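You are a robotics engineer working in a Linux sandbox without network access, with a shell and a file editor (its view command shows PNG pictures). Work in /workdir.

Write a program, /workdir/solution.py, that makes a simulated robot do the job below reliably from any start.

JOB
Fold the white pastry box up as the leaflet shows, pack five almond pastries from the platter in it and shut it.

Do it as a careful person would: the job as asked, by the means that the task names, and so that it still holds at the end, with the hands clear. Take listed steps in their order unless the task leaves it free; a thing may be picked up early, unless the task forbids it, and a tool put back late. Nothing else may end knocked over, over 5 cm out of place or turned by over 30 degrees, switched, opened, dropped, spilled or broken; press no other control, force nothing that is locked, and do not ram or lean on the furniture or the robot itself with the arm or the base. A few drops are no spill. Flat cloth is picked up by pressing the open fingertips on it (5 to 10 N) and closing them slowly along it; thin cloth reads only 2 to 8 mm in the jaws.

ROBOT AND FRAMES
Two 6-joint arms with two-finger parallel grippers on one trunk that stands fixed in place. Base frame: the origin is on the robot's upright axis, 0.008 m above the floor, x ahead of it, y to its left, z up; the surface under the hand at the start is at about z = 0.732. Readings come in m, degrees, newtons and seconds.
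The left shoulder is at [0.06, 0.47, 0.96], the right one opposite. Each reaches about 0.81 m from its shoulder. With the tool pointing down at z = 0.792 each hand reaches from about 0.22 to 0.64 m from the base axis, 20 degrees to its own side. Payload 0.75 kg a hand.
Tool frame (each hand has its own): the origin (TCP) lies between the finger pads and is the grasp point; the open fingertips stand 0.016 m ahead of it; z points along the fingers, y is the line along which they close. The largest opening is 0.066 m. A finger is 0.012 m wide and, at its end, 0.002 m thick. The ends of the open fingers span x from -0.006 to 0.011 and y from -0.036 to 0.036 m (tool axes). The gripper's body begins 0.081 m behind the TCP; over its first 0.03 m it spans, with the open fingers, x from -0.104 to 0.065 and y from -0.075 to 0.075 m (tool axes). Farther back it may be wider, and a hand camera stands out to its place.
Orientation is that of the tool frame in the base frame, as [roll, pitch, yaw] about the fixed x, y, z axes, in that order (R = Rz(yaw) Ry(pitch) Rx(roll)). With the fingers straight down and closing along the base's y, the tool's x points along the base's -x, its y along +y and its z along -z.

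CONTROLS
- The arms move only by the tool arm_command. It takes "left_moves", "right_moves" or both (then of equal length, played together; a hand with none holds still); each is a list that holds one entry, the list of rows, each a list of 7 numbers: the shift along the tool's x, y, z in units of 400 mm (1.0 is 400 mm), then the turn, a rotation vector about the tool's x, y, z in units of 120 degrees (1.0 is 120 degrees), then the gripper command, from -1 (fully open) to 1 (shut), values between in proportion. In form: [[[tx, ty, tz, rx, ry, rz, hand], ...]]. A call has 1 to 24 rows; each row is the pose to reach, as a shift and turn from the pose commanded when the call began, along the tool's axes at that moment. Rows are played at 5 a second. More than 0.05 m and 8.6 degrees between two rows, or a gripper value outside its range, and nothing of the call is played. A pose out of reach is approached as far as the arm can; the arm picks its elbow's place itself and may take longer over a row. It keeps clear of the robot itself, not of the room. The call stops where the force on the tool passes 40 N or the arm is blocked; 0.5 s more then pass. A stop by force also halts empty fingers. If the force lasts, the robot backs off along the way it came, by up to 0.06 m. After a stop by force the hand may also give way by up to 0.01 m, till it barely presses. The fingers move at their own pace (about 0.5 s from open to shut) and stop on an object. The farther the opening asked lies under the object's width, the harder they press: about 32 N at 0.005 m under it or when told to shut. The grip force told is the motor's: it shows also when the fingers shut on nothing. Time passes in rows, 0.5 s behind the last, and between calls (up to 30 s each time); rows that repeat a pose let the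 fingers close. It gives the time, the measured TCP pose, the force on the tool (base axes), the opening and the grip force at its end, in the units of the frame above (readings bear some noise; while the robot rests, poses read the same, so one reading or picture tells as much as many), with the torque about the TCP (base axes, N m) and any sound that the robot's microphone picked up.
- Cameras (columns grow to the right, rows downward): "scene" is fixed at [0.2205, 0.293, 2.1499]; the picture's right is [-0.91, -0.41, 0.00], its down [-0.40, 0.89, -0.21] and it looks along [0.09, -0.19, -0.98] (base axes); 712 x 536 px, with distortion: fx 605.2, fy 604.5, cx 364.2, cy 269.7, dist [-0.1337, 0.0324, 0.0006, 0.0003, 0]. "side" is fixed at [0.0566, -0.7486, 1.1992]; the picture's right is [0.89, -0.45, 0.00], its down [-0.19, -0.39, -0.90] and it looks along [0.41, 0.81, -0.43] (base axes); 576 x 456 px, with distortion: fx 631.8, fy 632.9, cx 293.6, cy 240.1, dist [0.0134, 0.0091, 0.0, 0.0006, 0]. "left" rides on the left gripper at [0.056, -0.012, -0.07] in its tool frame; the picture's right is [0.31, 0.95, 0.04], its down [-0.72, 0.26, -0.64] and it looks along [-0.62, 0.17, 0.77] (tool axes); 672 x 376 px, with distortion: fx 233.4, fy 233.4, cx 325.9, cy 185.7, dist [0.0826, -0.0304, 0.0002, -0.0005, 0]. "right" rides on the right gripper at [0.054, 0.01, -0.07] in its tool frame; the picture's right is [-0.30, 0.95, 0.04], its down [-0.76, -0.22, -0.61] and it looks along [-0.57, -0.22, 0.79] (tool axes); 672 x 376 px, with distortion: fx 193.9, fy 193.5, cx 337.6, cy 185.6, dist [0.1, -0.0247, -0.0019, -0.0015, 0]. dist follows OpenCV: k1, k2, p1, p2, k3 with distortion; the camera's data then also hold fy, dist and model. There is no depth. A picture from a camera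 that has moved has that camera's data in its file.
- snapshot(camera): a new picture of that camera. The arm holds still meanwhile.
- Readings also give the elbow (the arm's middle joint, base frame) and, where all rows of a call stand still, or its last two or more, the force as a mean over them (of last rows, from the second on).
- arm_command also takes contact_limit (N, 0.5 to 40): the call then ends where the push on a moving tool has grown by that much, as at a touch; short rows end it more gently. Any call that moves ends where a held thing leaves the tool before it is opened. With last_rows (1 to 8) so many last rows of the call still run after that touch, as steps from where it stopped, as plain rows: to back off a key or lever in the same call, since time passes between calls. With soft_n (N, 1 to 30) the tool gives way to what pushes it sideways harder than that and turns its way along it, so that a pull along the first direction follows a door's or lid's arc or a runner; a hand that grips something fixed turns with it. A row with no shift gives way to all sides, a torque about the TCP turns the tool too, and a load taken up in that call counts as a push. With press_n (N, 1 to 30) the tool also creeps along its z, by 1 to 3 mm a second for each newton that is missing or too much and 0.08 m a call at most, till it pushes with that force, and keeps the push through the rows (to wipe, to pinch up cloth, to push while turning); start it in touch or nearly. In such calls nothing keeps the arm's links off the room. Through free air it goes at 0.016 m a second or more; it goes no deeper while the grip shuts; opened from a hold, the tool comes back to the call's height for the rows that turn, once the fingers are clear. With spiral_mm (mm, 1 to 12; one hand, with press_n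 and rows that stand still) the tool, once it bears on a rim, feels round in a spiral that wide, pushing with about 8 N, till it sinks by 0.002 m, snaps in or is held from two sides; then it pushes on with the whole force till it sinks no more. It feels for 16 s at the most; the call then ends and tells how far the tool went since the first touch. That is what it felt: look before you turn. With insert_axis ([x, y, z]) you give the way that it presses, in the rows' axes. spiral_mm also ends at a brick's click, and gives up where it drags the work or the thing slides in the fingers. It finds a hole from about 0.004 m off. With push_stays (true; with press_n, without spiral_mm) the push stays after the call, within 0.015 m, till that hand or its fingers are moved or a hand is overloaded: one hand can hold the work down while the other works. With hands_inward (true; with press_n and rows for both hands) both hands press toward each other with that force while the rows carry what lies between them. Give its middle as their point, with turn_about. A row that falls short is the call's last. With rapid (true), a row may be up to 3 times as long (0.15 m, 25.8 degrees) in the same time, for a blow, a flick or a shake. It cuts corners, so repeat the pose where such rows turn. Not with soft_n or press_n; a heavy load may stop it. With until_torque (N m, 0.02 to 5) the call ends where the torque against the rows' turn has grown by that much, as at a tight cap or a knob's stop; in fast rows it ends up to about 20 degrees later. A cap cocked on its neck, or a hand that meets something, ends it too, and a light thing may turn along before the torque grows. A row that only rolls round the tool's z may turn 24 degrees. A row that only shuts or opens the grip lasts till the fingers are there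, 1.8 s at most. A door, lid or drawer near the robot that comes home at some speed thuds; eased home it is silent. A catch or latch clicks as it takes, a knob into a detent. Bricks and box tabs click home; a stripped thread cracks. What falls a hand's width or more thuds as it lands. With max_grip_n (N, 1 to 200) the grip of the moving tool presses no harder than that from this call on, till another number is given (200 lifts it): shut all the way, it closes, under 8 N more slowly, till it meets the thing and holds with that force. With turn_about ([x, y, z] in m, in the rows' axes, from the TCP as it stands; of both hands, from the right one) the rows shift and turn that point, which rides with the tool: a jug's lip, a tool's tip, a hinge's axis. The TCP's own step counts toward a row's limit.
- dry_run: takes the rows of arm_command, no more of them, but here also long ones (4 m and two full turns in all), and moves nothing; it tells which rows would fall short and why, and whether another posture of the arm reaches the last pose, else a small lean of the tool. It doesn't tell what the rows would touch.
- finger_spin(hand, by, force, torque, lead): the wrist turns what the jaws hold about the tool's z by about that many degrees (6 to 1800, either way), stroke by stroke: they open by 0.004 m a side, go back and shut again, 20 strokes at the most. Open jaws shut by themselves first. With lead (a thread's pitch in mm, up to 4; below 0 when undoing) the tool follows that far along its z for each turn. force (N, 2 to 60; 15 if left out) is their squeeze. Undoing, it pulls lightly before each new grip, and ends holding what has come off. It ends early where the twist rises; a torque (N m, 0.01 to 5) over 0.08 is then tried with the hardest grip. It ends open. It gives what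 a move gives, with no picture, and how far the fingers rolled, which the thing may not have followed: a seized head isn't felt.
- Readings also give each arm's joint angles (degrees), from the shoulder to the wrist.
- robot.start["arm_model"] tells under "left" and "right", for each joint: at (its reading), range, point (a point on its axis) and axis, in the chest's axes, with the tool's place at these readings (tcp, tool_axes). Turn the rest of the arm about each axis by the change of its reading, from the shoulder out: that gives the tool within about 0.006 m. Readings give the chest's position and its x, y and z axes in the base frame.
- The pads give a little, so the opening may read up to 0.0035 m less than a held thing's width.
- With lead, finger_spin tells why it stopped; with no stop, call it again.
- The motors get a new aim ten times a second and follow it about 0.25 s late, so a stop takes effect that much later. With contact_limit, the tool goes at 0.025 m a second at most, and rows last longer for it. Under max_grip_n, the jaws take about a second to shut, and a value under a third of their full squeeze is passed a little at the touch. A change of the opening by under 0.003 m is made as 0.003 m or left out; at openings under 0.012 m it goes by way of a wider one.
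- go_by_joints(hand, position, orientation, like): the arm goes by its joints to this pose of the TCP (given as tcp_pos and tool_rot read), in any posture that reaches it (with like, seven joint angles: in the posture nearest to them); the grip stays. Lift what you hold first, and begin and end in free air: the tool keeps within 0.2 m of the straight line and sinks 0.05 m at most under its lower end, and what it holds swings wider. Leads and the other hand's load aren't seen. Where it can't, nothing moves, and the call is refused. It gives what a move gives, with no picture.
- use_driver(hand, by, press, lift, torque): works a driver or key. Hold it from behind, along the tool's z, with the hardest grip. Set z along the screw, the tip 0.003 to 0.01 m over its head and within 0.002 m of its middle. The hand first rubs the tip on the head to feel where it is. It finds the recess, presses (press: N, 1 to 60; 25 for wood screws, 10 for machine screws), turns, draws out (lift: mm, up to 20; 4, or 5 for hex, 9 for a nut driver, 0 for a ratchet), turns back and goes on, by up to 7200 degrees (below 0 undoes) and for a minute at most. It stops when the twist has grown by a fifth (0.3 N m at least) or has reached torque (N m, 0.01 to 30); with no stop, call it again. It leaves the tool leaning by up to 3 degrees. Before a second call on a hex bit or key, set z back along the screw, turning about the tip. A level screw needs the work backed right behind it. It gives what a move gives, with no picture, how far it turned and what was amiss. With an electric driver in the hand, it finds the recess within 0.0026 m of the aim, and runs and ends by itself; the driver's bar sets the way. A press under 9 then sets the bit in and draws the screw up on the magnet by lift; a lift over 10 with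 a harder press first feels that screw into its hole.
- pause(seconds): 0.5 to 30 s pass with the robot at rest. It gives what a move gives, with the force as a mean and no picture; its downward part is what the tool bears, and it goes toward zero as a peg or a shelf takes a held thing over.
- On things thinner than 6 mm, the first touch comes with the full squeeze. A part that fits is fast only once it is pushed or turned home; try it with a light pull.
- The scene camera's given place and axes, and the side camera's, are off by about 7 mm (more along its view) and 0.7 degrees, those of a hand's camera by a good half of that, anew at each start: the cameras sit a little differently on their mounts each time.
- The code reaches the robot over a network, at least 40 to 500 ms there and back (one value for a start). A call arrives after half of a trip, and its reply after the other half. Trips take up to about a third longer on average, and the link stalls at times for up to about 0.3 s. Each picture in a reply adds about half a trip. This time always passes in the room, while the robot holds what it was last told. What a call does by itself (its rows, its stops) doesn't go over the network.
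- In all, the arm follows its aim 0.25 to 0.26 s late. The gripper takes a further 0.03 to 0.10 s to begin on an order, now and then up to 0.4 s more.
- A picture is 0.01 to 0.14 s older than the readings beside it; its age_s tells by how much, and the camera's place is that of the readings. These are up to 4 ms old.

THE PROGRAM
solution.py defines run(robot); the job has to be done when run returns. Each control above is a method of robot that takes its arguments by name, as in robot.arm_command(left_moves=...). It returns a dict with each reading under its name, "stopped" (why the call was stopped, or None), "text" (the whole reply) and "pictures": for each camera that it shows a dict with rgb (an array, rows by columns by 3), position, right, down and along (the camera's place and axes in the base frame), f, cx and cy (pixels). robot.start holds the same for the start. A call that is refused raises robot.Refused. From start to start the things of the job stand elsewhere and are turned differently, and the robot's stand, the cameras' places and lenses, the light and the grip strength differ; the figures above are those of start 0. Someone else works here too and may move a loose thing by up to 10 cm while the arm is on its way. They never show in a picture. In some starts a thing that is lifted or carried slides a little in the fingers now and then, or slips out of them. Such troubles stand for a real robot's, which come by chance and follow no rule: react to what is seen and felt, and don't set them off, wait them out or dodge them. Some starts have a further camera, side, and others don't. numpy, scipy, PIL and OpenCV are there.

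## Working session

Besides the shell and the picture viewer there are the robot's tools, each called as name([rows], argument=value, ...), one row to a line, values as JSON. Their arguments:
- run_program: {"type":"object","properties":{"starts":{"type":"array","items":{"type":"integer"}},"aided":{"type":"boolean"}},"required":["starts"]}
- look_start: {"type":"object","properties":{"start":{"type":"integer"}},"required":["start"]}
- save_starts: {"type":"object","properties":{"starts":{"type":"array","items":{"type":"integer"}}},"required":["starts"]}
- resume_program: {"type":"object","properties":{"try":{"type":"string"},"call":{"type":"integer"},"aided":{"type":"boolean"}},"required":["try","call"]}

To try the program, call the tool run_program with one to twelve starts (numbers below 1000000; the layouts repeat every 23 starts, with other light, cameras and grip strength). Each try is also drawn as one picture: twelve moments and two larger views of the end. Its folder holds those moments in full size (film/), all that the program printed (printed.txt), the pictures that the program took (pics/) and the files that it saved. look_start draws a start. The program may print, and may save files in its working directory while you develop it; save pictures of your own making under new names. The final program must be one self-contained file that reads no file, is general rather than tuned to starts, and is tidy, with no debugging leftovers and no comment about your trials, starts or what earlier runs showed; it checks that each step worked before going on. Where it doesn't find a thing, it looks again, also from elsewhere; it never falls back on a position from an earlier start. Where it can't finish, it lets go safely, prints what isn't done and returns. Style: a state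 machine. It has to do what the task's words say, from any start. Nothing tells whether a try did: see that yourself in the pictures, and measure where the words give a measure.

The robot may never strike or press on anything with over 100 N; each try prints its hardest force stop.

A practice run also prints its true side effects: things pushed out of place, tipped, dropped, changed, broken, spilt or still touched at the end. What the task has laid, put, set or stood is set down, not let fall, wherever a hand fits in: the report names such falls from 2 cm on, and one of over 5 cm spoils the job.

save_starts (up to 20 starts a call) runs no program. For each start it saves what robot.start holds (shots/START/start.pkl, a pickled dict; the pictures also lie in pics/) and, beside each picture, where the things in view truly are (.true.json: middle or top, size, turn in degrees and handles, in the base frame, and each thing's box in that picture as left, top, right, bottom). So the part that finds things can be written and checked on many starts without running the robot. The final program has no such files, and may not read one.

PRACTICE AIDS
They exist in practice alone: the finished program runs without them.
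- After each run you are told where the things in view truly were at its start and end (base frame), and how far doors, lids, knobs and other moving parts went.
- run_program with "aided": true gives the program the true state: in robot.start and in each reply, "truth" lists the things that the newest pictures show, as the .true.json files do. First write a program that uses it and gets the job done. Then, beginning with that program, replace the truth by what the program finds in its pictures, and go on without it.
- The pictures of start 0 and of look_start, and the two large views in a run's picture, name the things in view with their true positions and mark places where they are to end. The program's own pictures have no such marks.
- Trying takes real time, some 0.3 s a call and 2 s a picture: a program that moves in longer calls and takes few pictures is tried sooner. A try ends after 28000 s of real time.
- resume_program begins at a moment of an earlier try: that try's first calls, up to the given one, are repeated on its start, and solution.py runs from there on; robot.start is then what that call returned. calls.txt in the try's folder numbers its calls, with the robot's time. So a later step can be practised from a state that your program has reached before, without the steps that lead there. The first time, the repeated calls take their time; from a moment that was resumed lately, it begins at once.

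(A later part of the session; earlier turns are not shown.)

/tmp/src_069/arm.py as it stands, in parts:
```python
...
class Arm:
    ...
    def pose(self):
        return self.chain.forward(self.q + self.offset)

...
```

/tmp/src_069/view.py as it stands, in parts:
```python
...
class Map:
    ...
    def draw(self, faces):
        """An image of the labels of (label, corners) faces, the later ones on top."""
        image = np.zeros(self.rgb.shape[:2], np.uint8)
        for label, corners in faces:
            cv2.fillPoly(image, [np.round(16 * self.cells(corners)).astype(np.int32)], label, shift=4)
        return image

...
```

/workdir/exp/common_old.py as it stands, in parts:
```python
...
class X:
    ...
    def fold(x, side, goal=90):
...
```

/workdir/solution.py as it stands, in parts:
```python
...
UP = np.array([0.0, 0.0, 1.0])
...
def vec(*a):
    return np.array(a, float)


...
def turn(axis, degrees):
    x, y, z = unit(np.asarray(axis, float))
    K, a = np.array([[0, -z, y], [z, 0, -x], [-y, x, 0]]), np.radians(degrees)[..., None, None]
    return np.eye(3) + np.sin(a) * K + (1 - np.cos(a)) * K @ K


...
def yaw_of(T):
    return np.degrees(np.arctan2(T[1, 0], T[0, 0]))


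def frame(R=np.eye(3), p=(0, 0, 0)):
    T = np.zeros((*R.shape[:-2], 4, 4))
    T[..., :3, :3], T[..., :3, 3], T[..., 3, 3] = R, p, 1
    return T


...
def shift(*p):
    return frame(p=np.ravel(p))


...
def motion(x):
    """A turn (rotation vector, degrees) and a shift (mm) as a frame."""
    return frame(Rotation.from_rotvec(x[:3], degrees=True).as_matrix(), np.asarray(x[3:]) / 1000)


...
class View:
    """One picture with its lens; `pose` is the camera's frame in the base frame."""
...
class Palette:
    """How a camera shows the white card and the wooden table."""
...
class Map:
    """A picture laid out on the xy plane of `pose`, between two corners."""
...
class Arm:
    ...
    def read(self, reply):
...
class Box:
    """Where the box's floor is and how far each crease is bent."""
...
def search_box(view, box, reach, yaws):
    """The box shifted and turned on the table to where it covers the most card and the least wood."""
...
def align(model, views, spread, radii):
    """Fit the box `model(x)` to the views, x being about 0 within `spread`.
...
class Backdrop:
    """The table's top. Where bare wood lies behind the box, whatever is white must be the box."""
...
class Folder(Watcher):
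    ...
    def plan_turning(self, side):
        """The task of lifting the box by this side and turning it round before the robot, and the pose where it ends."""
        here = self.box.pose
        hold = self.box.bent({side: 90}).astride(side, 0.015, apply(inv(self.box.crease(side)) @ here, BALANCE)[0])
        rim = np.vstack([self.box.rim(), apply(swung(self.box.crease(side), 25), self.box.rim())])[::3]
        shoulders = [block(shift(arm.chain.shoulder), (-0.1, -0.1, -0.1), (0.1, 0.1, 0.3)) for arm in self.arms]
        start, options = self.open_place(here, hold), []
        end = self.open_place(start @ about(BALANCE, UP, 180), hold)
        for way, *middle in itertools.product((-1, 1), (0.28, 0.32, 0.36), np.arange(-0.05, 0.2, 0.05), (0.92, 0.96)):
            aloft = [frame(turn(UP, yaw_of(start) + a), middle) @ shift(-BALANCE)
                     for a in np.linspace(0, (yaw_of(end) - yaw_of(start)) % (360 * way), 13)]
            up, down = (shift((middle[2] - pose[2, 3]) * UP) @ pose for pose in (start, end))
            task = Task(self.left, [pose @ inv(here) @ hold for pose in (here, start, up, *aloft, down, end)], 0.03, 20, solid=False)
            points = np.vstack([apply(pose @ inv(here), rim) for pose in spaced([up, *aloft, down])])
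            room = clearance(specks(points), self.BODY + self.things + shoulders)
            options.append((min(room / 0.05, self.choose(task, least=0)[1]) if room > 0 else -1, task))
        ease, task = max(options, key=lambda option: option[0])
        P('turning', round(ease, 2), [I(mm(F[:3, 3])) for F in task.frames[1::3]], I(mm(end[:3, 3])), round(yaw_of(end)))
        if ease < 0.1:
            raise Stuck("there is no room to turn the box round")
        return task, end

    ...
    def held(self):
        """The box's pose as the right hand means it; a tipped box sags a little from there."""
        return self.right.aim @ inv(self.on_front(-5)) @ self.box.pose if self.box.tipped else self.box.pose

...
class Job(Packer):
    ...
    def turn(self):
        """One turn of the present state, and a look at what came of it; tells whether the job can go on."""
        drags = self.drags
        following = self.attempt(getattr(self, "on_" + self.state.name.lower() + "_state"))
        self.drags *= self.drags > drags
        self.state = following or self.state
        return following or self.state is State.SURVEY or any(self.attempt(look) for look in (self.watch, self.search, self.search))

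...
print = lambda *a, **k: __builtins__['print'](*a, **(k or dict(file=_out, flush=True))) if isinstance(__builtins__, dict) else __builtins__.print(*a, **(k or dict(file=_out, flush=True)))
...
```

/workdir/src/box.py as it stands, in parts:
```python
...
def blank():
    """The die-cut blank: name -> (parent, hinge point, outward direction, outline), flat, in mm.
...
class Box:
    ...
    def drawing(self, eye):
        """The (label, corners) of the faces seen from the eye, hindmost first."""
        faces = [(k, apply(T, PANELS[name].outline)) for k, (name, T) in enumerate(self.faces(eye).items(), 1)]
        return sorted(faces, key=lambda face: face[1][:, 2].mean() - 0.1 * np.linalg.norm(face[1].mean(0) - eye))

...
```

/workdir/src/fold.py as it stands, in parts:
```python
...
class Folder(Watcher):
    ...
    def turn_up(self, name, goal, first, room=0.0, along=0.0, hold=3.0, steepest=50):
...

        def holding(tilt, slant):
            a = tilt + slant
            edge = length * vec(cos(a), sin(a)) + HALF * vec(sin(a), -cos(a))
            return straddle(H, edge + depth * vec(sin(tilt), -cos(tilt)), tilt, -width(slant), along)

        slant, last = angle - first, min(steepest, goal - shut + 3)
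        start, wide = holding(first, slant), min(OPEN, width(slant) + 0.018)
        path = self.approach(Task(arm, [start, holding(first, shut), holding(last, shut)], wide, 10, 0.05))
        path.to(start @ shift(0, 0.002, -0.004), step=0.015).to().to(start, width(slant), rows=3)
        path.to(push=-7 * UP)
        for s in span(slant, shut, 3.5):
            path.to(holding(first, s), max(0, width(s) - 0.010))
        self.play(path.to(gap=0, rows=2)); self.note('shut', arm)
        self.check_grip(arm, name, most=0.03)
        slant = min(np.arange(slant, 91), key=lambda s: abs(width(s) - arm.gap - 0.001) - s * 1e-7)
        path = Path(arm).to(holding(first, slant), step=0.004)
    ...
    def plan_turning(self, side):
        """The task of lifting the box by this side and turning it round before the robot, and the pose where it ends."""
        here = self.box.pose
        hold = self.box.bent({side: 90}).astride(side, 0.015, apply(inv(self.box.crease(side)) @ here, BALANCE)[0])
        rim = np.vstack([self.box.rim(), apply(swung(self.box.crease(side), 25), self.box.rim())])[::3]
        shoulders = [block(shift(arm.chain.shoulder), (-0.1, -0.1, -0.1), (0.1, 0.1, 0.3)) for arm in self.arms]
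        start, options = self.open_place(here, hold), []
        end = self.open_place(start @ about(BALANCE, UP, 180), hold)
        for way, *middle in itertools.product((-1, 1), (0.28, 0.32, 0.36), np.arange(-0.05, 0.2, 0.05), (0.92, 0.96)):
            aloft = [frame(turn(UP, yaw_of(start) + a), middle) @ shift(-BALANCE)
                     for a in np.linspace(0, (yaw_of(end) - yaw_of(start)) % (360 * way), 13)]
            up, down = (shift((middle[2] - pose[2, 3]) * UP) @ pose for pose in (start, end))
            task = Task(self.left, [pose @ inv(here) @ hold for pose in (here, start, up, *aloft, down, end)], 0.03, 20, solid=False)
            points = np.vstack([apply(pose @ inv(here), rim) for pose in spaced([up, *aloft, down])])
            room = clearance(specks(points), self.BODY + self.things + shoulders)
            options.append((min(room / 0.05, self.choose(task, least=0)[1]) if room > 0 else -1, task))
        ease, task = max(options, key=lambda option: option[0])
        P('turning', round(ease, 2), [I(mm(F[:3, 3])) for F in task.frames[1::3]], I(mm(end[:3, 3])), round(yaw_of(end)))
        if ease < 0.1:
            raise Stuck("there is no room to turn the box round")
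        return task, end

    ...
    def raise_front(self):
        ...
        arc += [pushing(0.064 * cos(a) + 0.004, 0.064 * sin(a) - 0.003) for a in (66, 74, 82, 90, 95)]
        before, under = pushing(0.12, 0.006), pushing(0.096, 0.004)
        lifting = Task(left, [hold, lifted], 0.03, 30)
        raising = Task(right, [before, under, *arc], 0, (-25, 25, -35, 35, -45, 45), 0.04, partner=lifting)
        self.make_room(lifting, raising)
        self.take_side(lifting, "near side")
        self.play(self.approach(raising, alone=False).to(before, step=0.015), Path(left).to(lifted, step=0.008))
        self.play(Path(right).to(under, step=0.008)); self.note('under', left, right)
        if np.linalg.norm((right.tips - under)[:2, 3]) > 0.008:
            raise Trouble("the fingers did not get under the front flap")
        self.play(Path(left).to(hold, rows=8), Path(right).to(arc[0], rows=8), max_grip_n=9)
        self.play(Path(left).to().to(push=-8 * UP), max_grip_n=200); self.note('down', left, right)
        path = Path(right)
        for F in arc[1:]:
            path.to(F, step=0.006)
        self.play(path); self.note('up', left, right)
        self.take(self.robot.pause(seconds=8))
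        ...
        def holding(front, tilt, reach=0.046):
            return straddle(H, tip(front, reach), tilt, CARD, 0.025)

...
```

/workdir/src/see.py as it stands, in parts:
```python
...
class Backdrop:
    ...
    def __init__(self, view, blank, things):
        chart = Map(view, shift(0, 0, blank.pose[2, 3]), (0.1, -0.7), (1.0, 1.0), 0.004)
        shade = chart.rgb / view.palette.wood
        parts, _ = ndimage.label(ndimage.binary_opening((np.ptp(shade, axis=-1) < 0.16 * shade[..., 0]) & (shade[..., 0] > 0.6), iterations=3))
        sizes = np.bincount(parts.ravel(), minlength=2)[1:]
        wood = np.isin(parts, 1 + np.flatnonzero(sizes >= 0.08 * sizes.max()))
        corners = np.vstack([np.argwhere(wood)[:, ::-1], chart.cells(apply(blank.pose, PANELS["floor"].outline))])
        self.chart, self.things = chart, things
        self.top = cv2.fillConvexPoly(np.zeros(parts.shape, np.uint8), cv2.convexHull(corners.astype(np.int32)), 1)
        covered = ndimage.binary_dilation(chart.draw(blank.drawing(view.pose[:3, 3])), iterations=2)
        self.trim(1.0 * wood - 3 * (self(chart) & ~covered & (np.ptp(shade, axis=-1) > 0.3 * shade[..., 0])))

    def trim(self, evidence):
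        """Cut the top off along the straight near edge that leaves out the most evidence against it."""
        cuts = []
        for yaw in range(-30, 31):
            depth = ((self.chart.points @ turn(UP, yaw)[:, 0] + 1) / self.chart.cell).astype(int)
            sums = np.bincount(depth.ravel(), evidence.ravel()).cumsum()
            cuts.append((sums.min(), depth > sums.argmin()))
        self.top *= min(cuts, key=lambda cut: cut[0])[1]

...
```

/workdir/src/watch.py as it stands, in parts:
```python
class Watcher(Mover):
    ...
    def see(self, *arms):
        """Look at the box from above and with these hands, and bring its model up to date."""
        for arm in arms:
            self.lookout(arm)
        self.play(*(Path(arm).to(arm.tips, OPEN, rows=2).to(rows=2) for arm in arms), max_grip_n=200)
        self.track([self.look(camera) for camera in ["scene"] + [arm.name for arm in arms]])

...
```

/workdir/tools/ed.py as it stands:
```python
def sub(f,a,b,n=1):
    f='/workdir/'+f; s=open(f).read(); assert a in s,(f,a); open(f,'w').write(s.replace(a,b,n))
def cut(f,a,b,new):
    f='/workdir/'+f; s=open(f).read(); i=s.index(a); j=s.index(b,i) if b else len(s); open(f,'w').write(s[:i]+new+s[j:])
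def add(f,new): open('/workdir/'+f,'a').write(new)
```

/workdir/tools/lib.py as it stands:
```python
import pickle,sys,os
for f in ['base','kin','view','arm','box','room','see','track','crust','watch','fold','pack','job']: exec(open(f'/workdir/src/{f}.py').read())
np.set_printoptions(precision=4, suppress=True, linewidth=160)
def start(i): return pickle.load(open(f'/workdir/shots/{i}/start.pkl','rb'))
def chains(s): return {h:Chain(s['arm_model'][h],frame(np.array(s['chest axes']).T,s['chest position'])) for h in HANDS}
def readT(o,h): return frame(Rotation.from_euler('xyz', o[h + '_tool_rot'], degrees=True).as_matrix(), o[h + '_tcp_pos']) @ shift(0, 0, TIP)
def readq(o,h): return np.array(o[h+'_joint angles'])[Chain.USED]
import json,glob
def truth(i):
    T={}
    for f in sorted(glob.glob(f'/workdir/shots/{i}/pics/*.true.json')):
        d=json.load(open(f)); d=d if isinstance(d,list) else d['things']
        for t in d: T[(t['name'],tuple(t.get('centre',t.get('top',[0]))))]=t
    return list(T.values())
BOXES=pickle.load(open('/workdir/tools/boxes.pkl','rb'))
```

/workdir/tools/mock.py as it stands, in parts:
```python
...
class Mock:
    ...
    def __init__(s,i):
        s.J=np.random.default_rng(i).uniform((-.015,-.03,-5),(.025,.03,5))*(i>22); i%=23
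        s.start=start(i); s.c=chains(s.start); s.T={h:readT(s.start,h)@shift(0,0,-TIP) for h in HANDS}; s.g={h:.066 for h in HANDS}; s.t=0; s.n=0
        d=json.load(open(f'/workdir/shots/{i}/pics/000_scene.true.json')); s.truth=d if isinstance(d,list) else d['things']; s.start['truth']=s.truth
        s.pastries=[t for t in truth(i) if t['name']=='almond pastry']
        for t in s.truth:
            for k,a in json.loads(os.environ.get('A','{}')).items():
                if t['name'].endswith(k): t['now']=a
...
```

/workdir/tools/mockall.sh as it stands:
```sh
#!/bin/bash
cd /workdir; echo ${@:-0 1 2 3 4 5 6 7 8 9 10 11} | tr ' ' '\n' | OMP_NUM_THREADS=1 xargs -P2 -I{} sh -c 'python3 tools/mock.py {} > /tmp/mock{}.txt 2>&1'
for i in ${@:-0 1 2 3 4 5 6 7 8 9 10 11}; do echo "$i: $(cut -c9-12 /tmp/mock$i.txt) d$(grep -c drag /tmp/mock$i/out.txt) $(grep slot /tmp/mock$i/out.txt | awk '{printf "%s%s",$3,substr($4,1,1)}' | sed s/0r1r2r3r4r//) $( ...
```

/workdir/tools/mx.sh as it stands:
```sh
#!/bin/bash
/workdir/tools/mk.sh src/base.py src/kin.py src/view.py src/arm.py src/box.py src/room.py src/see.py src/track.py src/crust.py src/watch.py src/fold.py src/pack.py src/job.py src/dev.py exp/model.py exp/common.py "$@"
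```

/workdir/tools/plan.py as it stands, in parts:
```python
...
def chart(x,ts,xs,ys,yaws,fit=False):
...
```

```bash
cd /workdir && cat > /tmp/fb.py <<'E'
import sys,time
sys.path.insert(0,'/workdir/tools')
from lib import *
for i in map(int,sys.argv[1:]):
    view=View(start(i)['pictures']['scene']); view.palette=Palette(Map(view, shift(0, 0, .74), (0.25, -0.35), (0.62, 0.55), 0.005).rgb); o=[]; t=time.time()
    for guess in (shift(0.42, 0.15, .74), frame(turn(UP, 180), (0.42, 0.3, .74))):
        rough = search_box(view, Box(guess), 0.25, range(-88, 89, 4)).pose
        x, _, fitting, plain = align(lambda x: Box(rough @ motion([0, 0, *x])), [view], vec(3, 10, 10, 10), (6, 3, 2))
        o.append('%d:%d/%d'%(yaw_of(rough)+x[0],fitting,plain))
    print(i,*o,'%.0fs'%(time.time()-t),end=' | ')
E
(OMP_NUM_THREADS=1 python3 /tmp/fb.py $(seq 0 13) > /tmp/a.txt &  OMP_NUM_THREADS=1 python3 /tmp/fb.py $(seq 14 22) 42 43 65 66 88 89 > /tmp/b.txt; wait); cat /tmp/a.txt /tmp/b.txt; echo
sed -i 's|            options.append((min(room / 0.05, self.choose|            P(way, middle, round(room * 1000), room > 0 and round(self.choose(task)[1], 1))\n&|' solution.py; OMP_NUM_THREADS=1 timeout 25 python3 tools/mock.py 20; grep "^-\?1 \[" /tmp/mock20/out.txt | sed 's/np.float64//g; s/0000000*[0-9]//g; s/[][(),]//g' | awk '$5>0' | tr '\n' ';' | cut -c1-1500
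```

```text
0 3:254/292 96:53/322 1s | 1 9:327/330 -167:106/302 1s | 2 -1:320/325 181:115/340 1s | 3 21:266/305 -155:91/301 1s | 4 10:336/339 -166:95/339 1s | 5 -1:368/368 181:101/371 1s | 6 15:255/277 -164:107/281 1s | 7 13:276/278 -167:134/247 1s | 8 17:250/261 -162:104/208 1s | 9 8:233/234 -171:113/238 1s | 10 6:306/316 -170:71/301 1s | 11 4:250/278 -175:105/256 1s | 12 9:207/232 -172:65/216 1s | 13 -7:359/365 175:108/361 1s | 14 -15:268/274 167:107/282 1s | 15 -11:329/330 171:100/328 1s | 16 17:306/306 -159:87/295 1s | 17 9:339/339 -167:108/334 1s | 18 -14:314/317 162:68/310 1s | 19 15:299/355 -164:106/352 1s | 20 19:103/314 -157:311/309 1s | 21 -10:365/369 172:99/362 1s | 22 0:339/360 182:112/354 1s | 42 14:298/343 -162:90/338 1s | 43 19:97/300 -157:302/300 1s | 65 14:327/326 -162:106/314 1s | 66 20:99/314 -157:296/300 1s | 88 14:274/281 -162:101/285 1s | 89 18:89/288 -157:249/260 1s | 
-1 0.28 -0.05 0.96 9 -99.0;-1 0.28 0.0 0.96 9 -99.0;-1 0.28 0.05 0.96 9 -99.0;-1 0.32 -0.05 0.96 9 -99.0;-1 0.32 0.0 0.96 9 -99.0;-1 0.32 0.05 0.96 9 -99.0;-1 0.32 0.1 0.96 9 -99.0;-1 0.36 -0.05 0.96 10 -99.0;-1 0.36 0.0 0.96 10 -99.0;-1 0.36 0.05 0.96 10 -99.0;-1 0.36 0.1 0.96 10 -99.0;1 0.28 -0.05 0.96 9 -99.0;1 0.28 0.0 0.96 9 -2.3;1 0.28 0.05 0.96 9 -2.1;1 0.32 -0.05 0.96 9 -99.0;1 0.32 0.0 0.96 9 0.1;1 0.32 0.05 0.96 9 0.3;1 0.32 0.1 0.96 9 0.7;1 0.36 -0.05 0.96 9 -99.0;1 0.36 0.0 0.96 9 -99.0;1 0.36 0.05 0.96 9 0.7;1 0.36 0.1 0.96 9 1.0;1 0.36 0.15 0.96 5 1.0;
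```

```bash
cd /workdir && sed -i 's/(0.28, 0.32, 0.36), np.arange(-0.05, 0.2, 0.05), (0.92, 0.96))/(0.3, 0.33, 0.36, 0.39), (0, 0.05, 0.1, 0.15), (0.96, 0.99))/' src/fold.py && tools/mx.sh exp/all.py && time tools/mockall.sh $(seq 0 22) 43 66 89; grep -h turning /tmp/mock{20,43,66,89}/out.txt
```

```text
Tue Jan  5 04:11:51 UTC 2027
Still running in the background as job /tmp/bash_jobs.1000/182798e83b66 (pid 17290).
```

```bash
J=/tmp/bash_jobs.1000/182798e83b66; for i in $(seq 1 110); do [ -f $J/rc ] && break; sleep 5; done; cat $J/stdout $J/stderr
```

```text
0: 272  d7  8 ! the fingers did not get under the front flap;1 NOT DONE;8 raise_front;
1: 458  d5  
2: 469  d7  
3: 134  d1  23 ! there is no room for the hands;1 NOT DONE;23 twist_ear far back ear;
4: 472  d7  
5: 467  d6 0l1r2r3r4r 
6: 308  d8  1    ! 271 heard: click, click;1    ! 272 heard: click, click;1    ! 275 heard: click, click;1    ! 276 heard: click, click;1    ! 278 heard: click, click;1    ! 280 heard: click, click;1    ! 282 heard: click, click;1    ! 283 heard: click, click;1    ! 286 heard: click, click;1    ! 287 heard: cli
7: 478  d9  
8: 108  d0  40 ! there is no room for the hand;1 NOT DONE;40 lift_ear near back ear;
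9: 485  d9  
10: 103  d0  40 ! there is no room for the hand;1 NOT DONE;40 lift_ear far back ear;
11: 660  d7 0r1r2r3r 19 ! the platter's rim is not between the fingers;1 NOT DONE;19 move_platter;
12: 75 c d0  44 ! there is no room for the hand;1 NOT DONE;44 lift_ear far back ear;
13: 290  d0  42    reach ['g:2582', 'turn_up:1684'];42 ! a pose is out of the left arm's reach;1 NOT DONE;
14: 106  d2  23 ! there is no room for the hands;1 NOT DONE;23 twist_ear far back ear;
15: 267  d7  24 ! there is no room for the hands;1 NOT DONE;23 lock_front;1 twist_ear near front ear;
16: 458  d7  
17: 475  d7  
18: 483  d6  
19: 454  d6  
20: 509  d7 1r0l1r2r3r4r 
21: 461  d6  
22: 473  d5  
43: 485  d6  
66: 473  d5  
89: 507  d7 1r0l1r2r3r4r 
turning 0.69 ['453,267,766', '499,123,1005', '452,193,1005', '368,209,1005', '298,163,1005', '280,80,1005'] 416,162,751 11
turning 0.75 ['459,228,766', '500,118,1005', '456,190,1005', '374,210,1005', '301,167,1005', '280,85,1005'] 405,151,751 8
turning 0.73 ['474,268,766', '500,118,1005', '456,190,1005', '374,210,1005', '301,167,1005', '280,85,1005'] 405,173,751 8
turning 0.69 ['461,289,766', '498,127,1005', '448,195,1005', '364,208,1005', '295,159,1005', '281,75,1005'] 429,180,751 13

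real	18m46.635s
user	36m28.186s
sys	0m2.054s
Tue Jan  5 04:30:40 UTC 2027
```

```bash
cd /workdir
cat > /tmp/e.py <<'E'
exec(open('/workdir/tools/ed.py').read())
sub('tools/mock.py','''        s.pastries=[t for''','''        f=sorted(glob.glob(sorted(glob.glob(f'/workdir/runs/06[459]_start{i}'))[-1]+'/pics/*_scene.png'))[1]; s.start['pictures']['scene']['rgb']=cv2.imread(f)[...,::-1]
        s.pastries=[t for''')
E
python3 /tmp/e.py; sed -n 1680,1686p solution.py; grep -m3 -B2 reach /tmp/mock13/out.txt | cut -c1-250 | head -8; grep -A3 -m2 "raise_front" /tmp/mock0/out.txt; time timeout 560 tools/mockall.sh 3 6 8 10 12 14 15 0
```

```text
        slant = min(np.arange(slant, 91), key=lambda s: abs(width(s) - arm.gap - 0.001) - s * 1e-7)
        path = Path(arm).to(holding(first, slant), step=0.004)
        for tilt in span(first, last, 3.5):
            path.to(holding(tilt, slant))
        self.play(path); self.note(f'top {slant:.0f}', arm)
        self.take(self.robot.pause(seconds=hold))
        path = Path(arm)
 14 t31 >> raise_by_ear near
 21 t50 >> turn_up near side
   reach ['g:2582', 'turn_up:1684'] 51,31,101,11,41,126 ['46,38,87,17,57,120', '42,47,73,22,75,118', '40,59,56,27,92,120', '37,75,29,35,113,127']
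While folding the sides up: a pose is out of the left arm's reach
 27 t65 >> turn_up near side
   reach ['g:2582', 'turn_up:1684'] 51,31,101,11,41,126 ['46,38,87,17,57,120', '42,47,73,22,75,118', '40,59,56,27,92,120', '37,75,29,35,113,127']
166 t459 >> raise_front
166 t459 >> drag 350,45/40 near side
175 t478 >> raise_front
While raising the front wall: the fingers did not get under the front flap
186 t501 >> raise_front
While raising the front wall: the fingers did not get under the front flap
3: 462  d6  
6: 469  d7  
8: 492  d8  
10: 460  d6  
12: 510  d10  
14: 542  d8 0l0l1r2r3r4r 
15: 450  d4  
0: 272  d7  8 ! the fingers did not get under the front flap;1 NOT DONE;8 raise_front;
real	3m50.138s
user	6m44.475s
sys	0m0.654s
```

```bash
cd /workdir && grep -h " under " runs/06[4-9]*/out.txt | sed 's/.* r[-0-9,]* e//; s/ F.*//' | tr '\n' ' '; cat > /tmp/e.py <<'E'
exec(open('/workdir/tools/ed.py').read())
sub('src/fold.py','[start, holding(first, shut), holding(last, shut)], wide','[start, holding(first, shut), holding(last, shut), holding(last, 90)], wide')
cut('src/see.py','        covered = ndimage','\n    def trim','''        panels = chart.draw(blank.drawing(view.pose[:3, 3]))
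        foreign = self(chart) & ~ndimage.binary_dilation(panels, iterations=2) & (np.ptp(shade, axis=-1) > 0.3 * shade[..., 0])
        self.trim(1.0 * wood + 3 * (panels == 1) - 3 * foreign)
''')
sub('src/fold.py','(right.tips - under)[:2, 3]) > 0.008','(right.tips - under)[:2, 3]) > 0.01')
E
python3 /tmp/e.py; tools/mx.sh exp/all.py; time timeout 560 tools/mockall.sh 13 0 20 5
```

```text
-1,-1,-2 0,-1,-2 -2,-1,-1 0,-1,-3 4,-9,-5 0,-2,-1 0,-1,-1 2,-4,-3 1,-3,-2 1,-3,-1 1,-3,-2 2,-6,-5 0,-1,-2 -1,0,0 0,0,-1 1,-2,-1 1,-3,-3 3,-3,-2 1,-3,-3 3,-5,-3 1,-1,-1 -1,-1,-2 1,-3,-2 1,-1,-1 0,-2,-1 0,-3,-2 0,0,-1 1,-2,-2 0,-2,-1 1,-3,-2 0,-2,-2 0,-2,-2 2,-3,-4 2,-4,-2 1,-1,-1 1,-4,-3 0,-1,-2 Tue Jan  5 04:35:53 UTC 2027
13: 478  d7  
0: 528  d14  
20: 509  d7 1r0l1r2r3r4r 
5: 473  d4  
real	2m13.792s
user	4m0.231s
sys	0m0.368s
```

```bash
cd /workdir && grep -A6 " under .*e4,-9,-5" runs/06[4-9]*/out.txt | cut -c1-170; grep -A4 " under .*e2,-6,-5" runs/06[4-9]*/out.txt | cut -c1-170; grep "drag" -B1 /tmp/mock0/out.txt | grep -v "^--" | sed 's/.*>> //' | tr '\n' ';'
```

```text
runs/064_start9/out.txt:308 under l-111,7,44 e0,5,-2 F4,0,-4 g2/31 r-66,-196,-1 e4,-9,-5 F-6,-18,4 g0/24 B369,185,752 -1/1 
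runs/064_start9/out.txt-   ! 309 stopped in row 6 (left hand): the force on the tool passed its limit at 40 N (the readings are from after the stop); the commanded pose i
runs/064_start9/out.txt-While raising the front wall: stopped in row 6 (left hand): the force on the tool passed its limit at 40 N (the readings are from after the stop);
runs/064_start9/out.txt-319 see m0.009 d0,1,-1 B371,186,748 -2/0 
runs/064_start9/out.txt-319 t649 >> raise_front
runs/064_start9/out.txt-326 under l-112,5,45 e-1,2,-1 F5,-7,-6 g2/31 r-70,-190,3 e0,-2,-1 F-6,-13,4 g0/24 B370,189,773 -2/6 ls=87 rs=84
runs/064_start9/out.txt-327 down l-112,4,14 e0,4,-1 F-2,7,8 g2/31 r-68,-177,6 e2,-4,-4 F-7,-16,3 g0/24 B370,191,748 -1/0 fw=19 iw=8 ls=90 rs=87 wt=10
runs/065_start3/out.txt:314 under l-115,6,43 e-4,3,-2 F5,0,-6 g2/28 r-68,-194,-1 e2,-6,-5 F-7,-20,4 g0/20 B381,245,759 -4/5 ls=88 rs=83
runs/065_start3/out.txt-315 down l-114,7,15 e-2,7,0 F-6,14,18 g2/28 r-65,-180,5 e5,-8,-5 F-8,-23,5 g0/21 B383,249,737 -4/0 fw=14 iw=11 ls=91 rs=86 wt=12
runs/065_start3/out.txt-316 up l-114,7,15 e-2,7,0 F-5,13,18 g2/28 r-67,-95,57 e3,-5,-3 F-12,-29,2 g0/21  fw=84 iw=3 lfe=89 rfe=89 wt=8
runs/065_start3/out.txt-328 see m0.009 d0,0,0 B383,248,737 -4/0 fw=48 rfe=84 wt=6
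runs/065_start3/out.txt-328 t787 >> crease_front
lift_ear far back ear;drag 361,157/4 ;raise_by_ear far;drag 351,160/4 ;lift_ear near back ear;drag 420,33/13 far side;raise_by_ear near;drag 431,28/17 far side;turn_up near side;drag 411,34/29 far side;twist_ear near back ear;drag 427,23/20 near side;twist_ear near front ear;drag 401,82/18 near side;twist_ear far front ear;drag 372,241/4 near side;raise_front;drag 392,244/10 near side;crease_front;drag 387,246/7 near side;lock_front;drag 357,93/3 near side;press_over near wing;drag 379,82/-2 near side;press_over far wing;drag 378,80/1 near side;press_over far wing;drag 377,60/5 near side;
```

```bash
cd /workdir && sed -i 's/(right.tips - under)\[:2, 3\]) > 0.01:/(right.tips - under)[:2, 3]) > 0.008:/' src/fold.py && tools/mx.sh exp/all.py && cp -r src /tmp/src_070
```

```text
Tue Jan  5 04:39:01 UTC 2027
```

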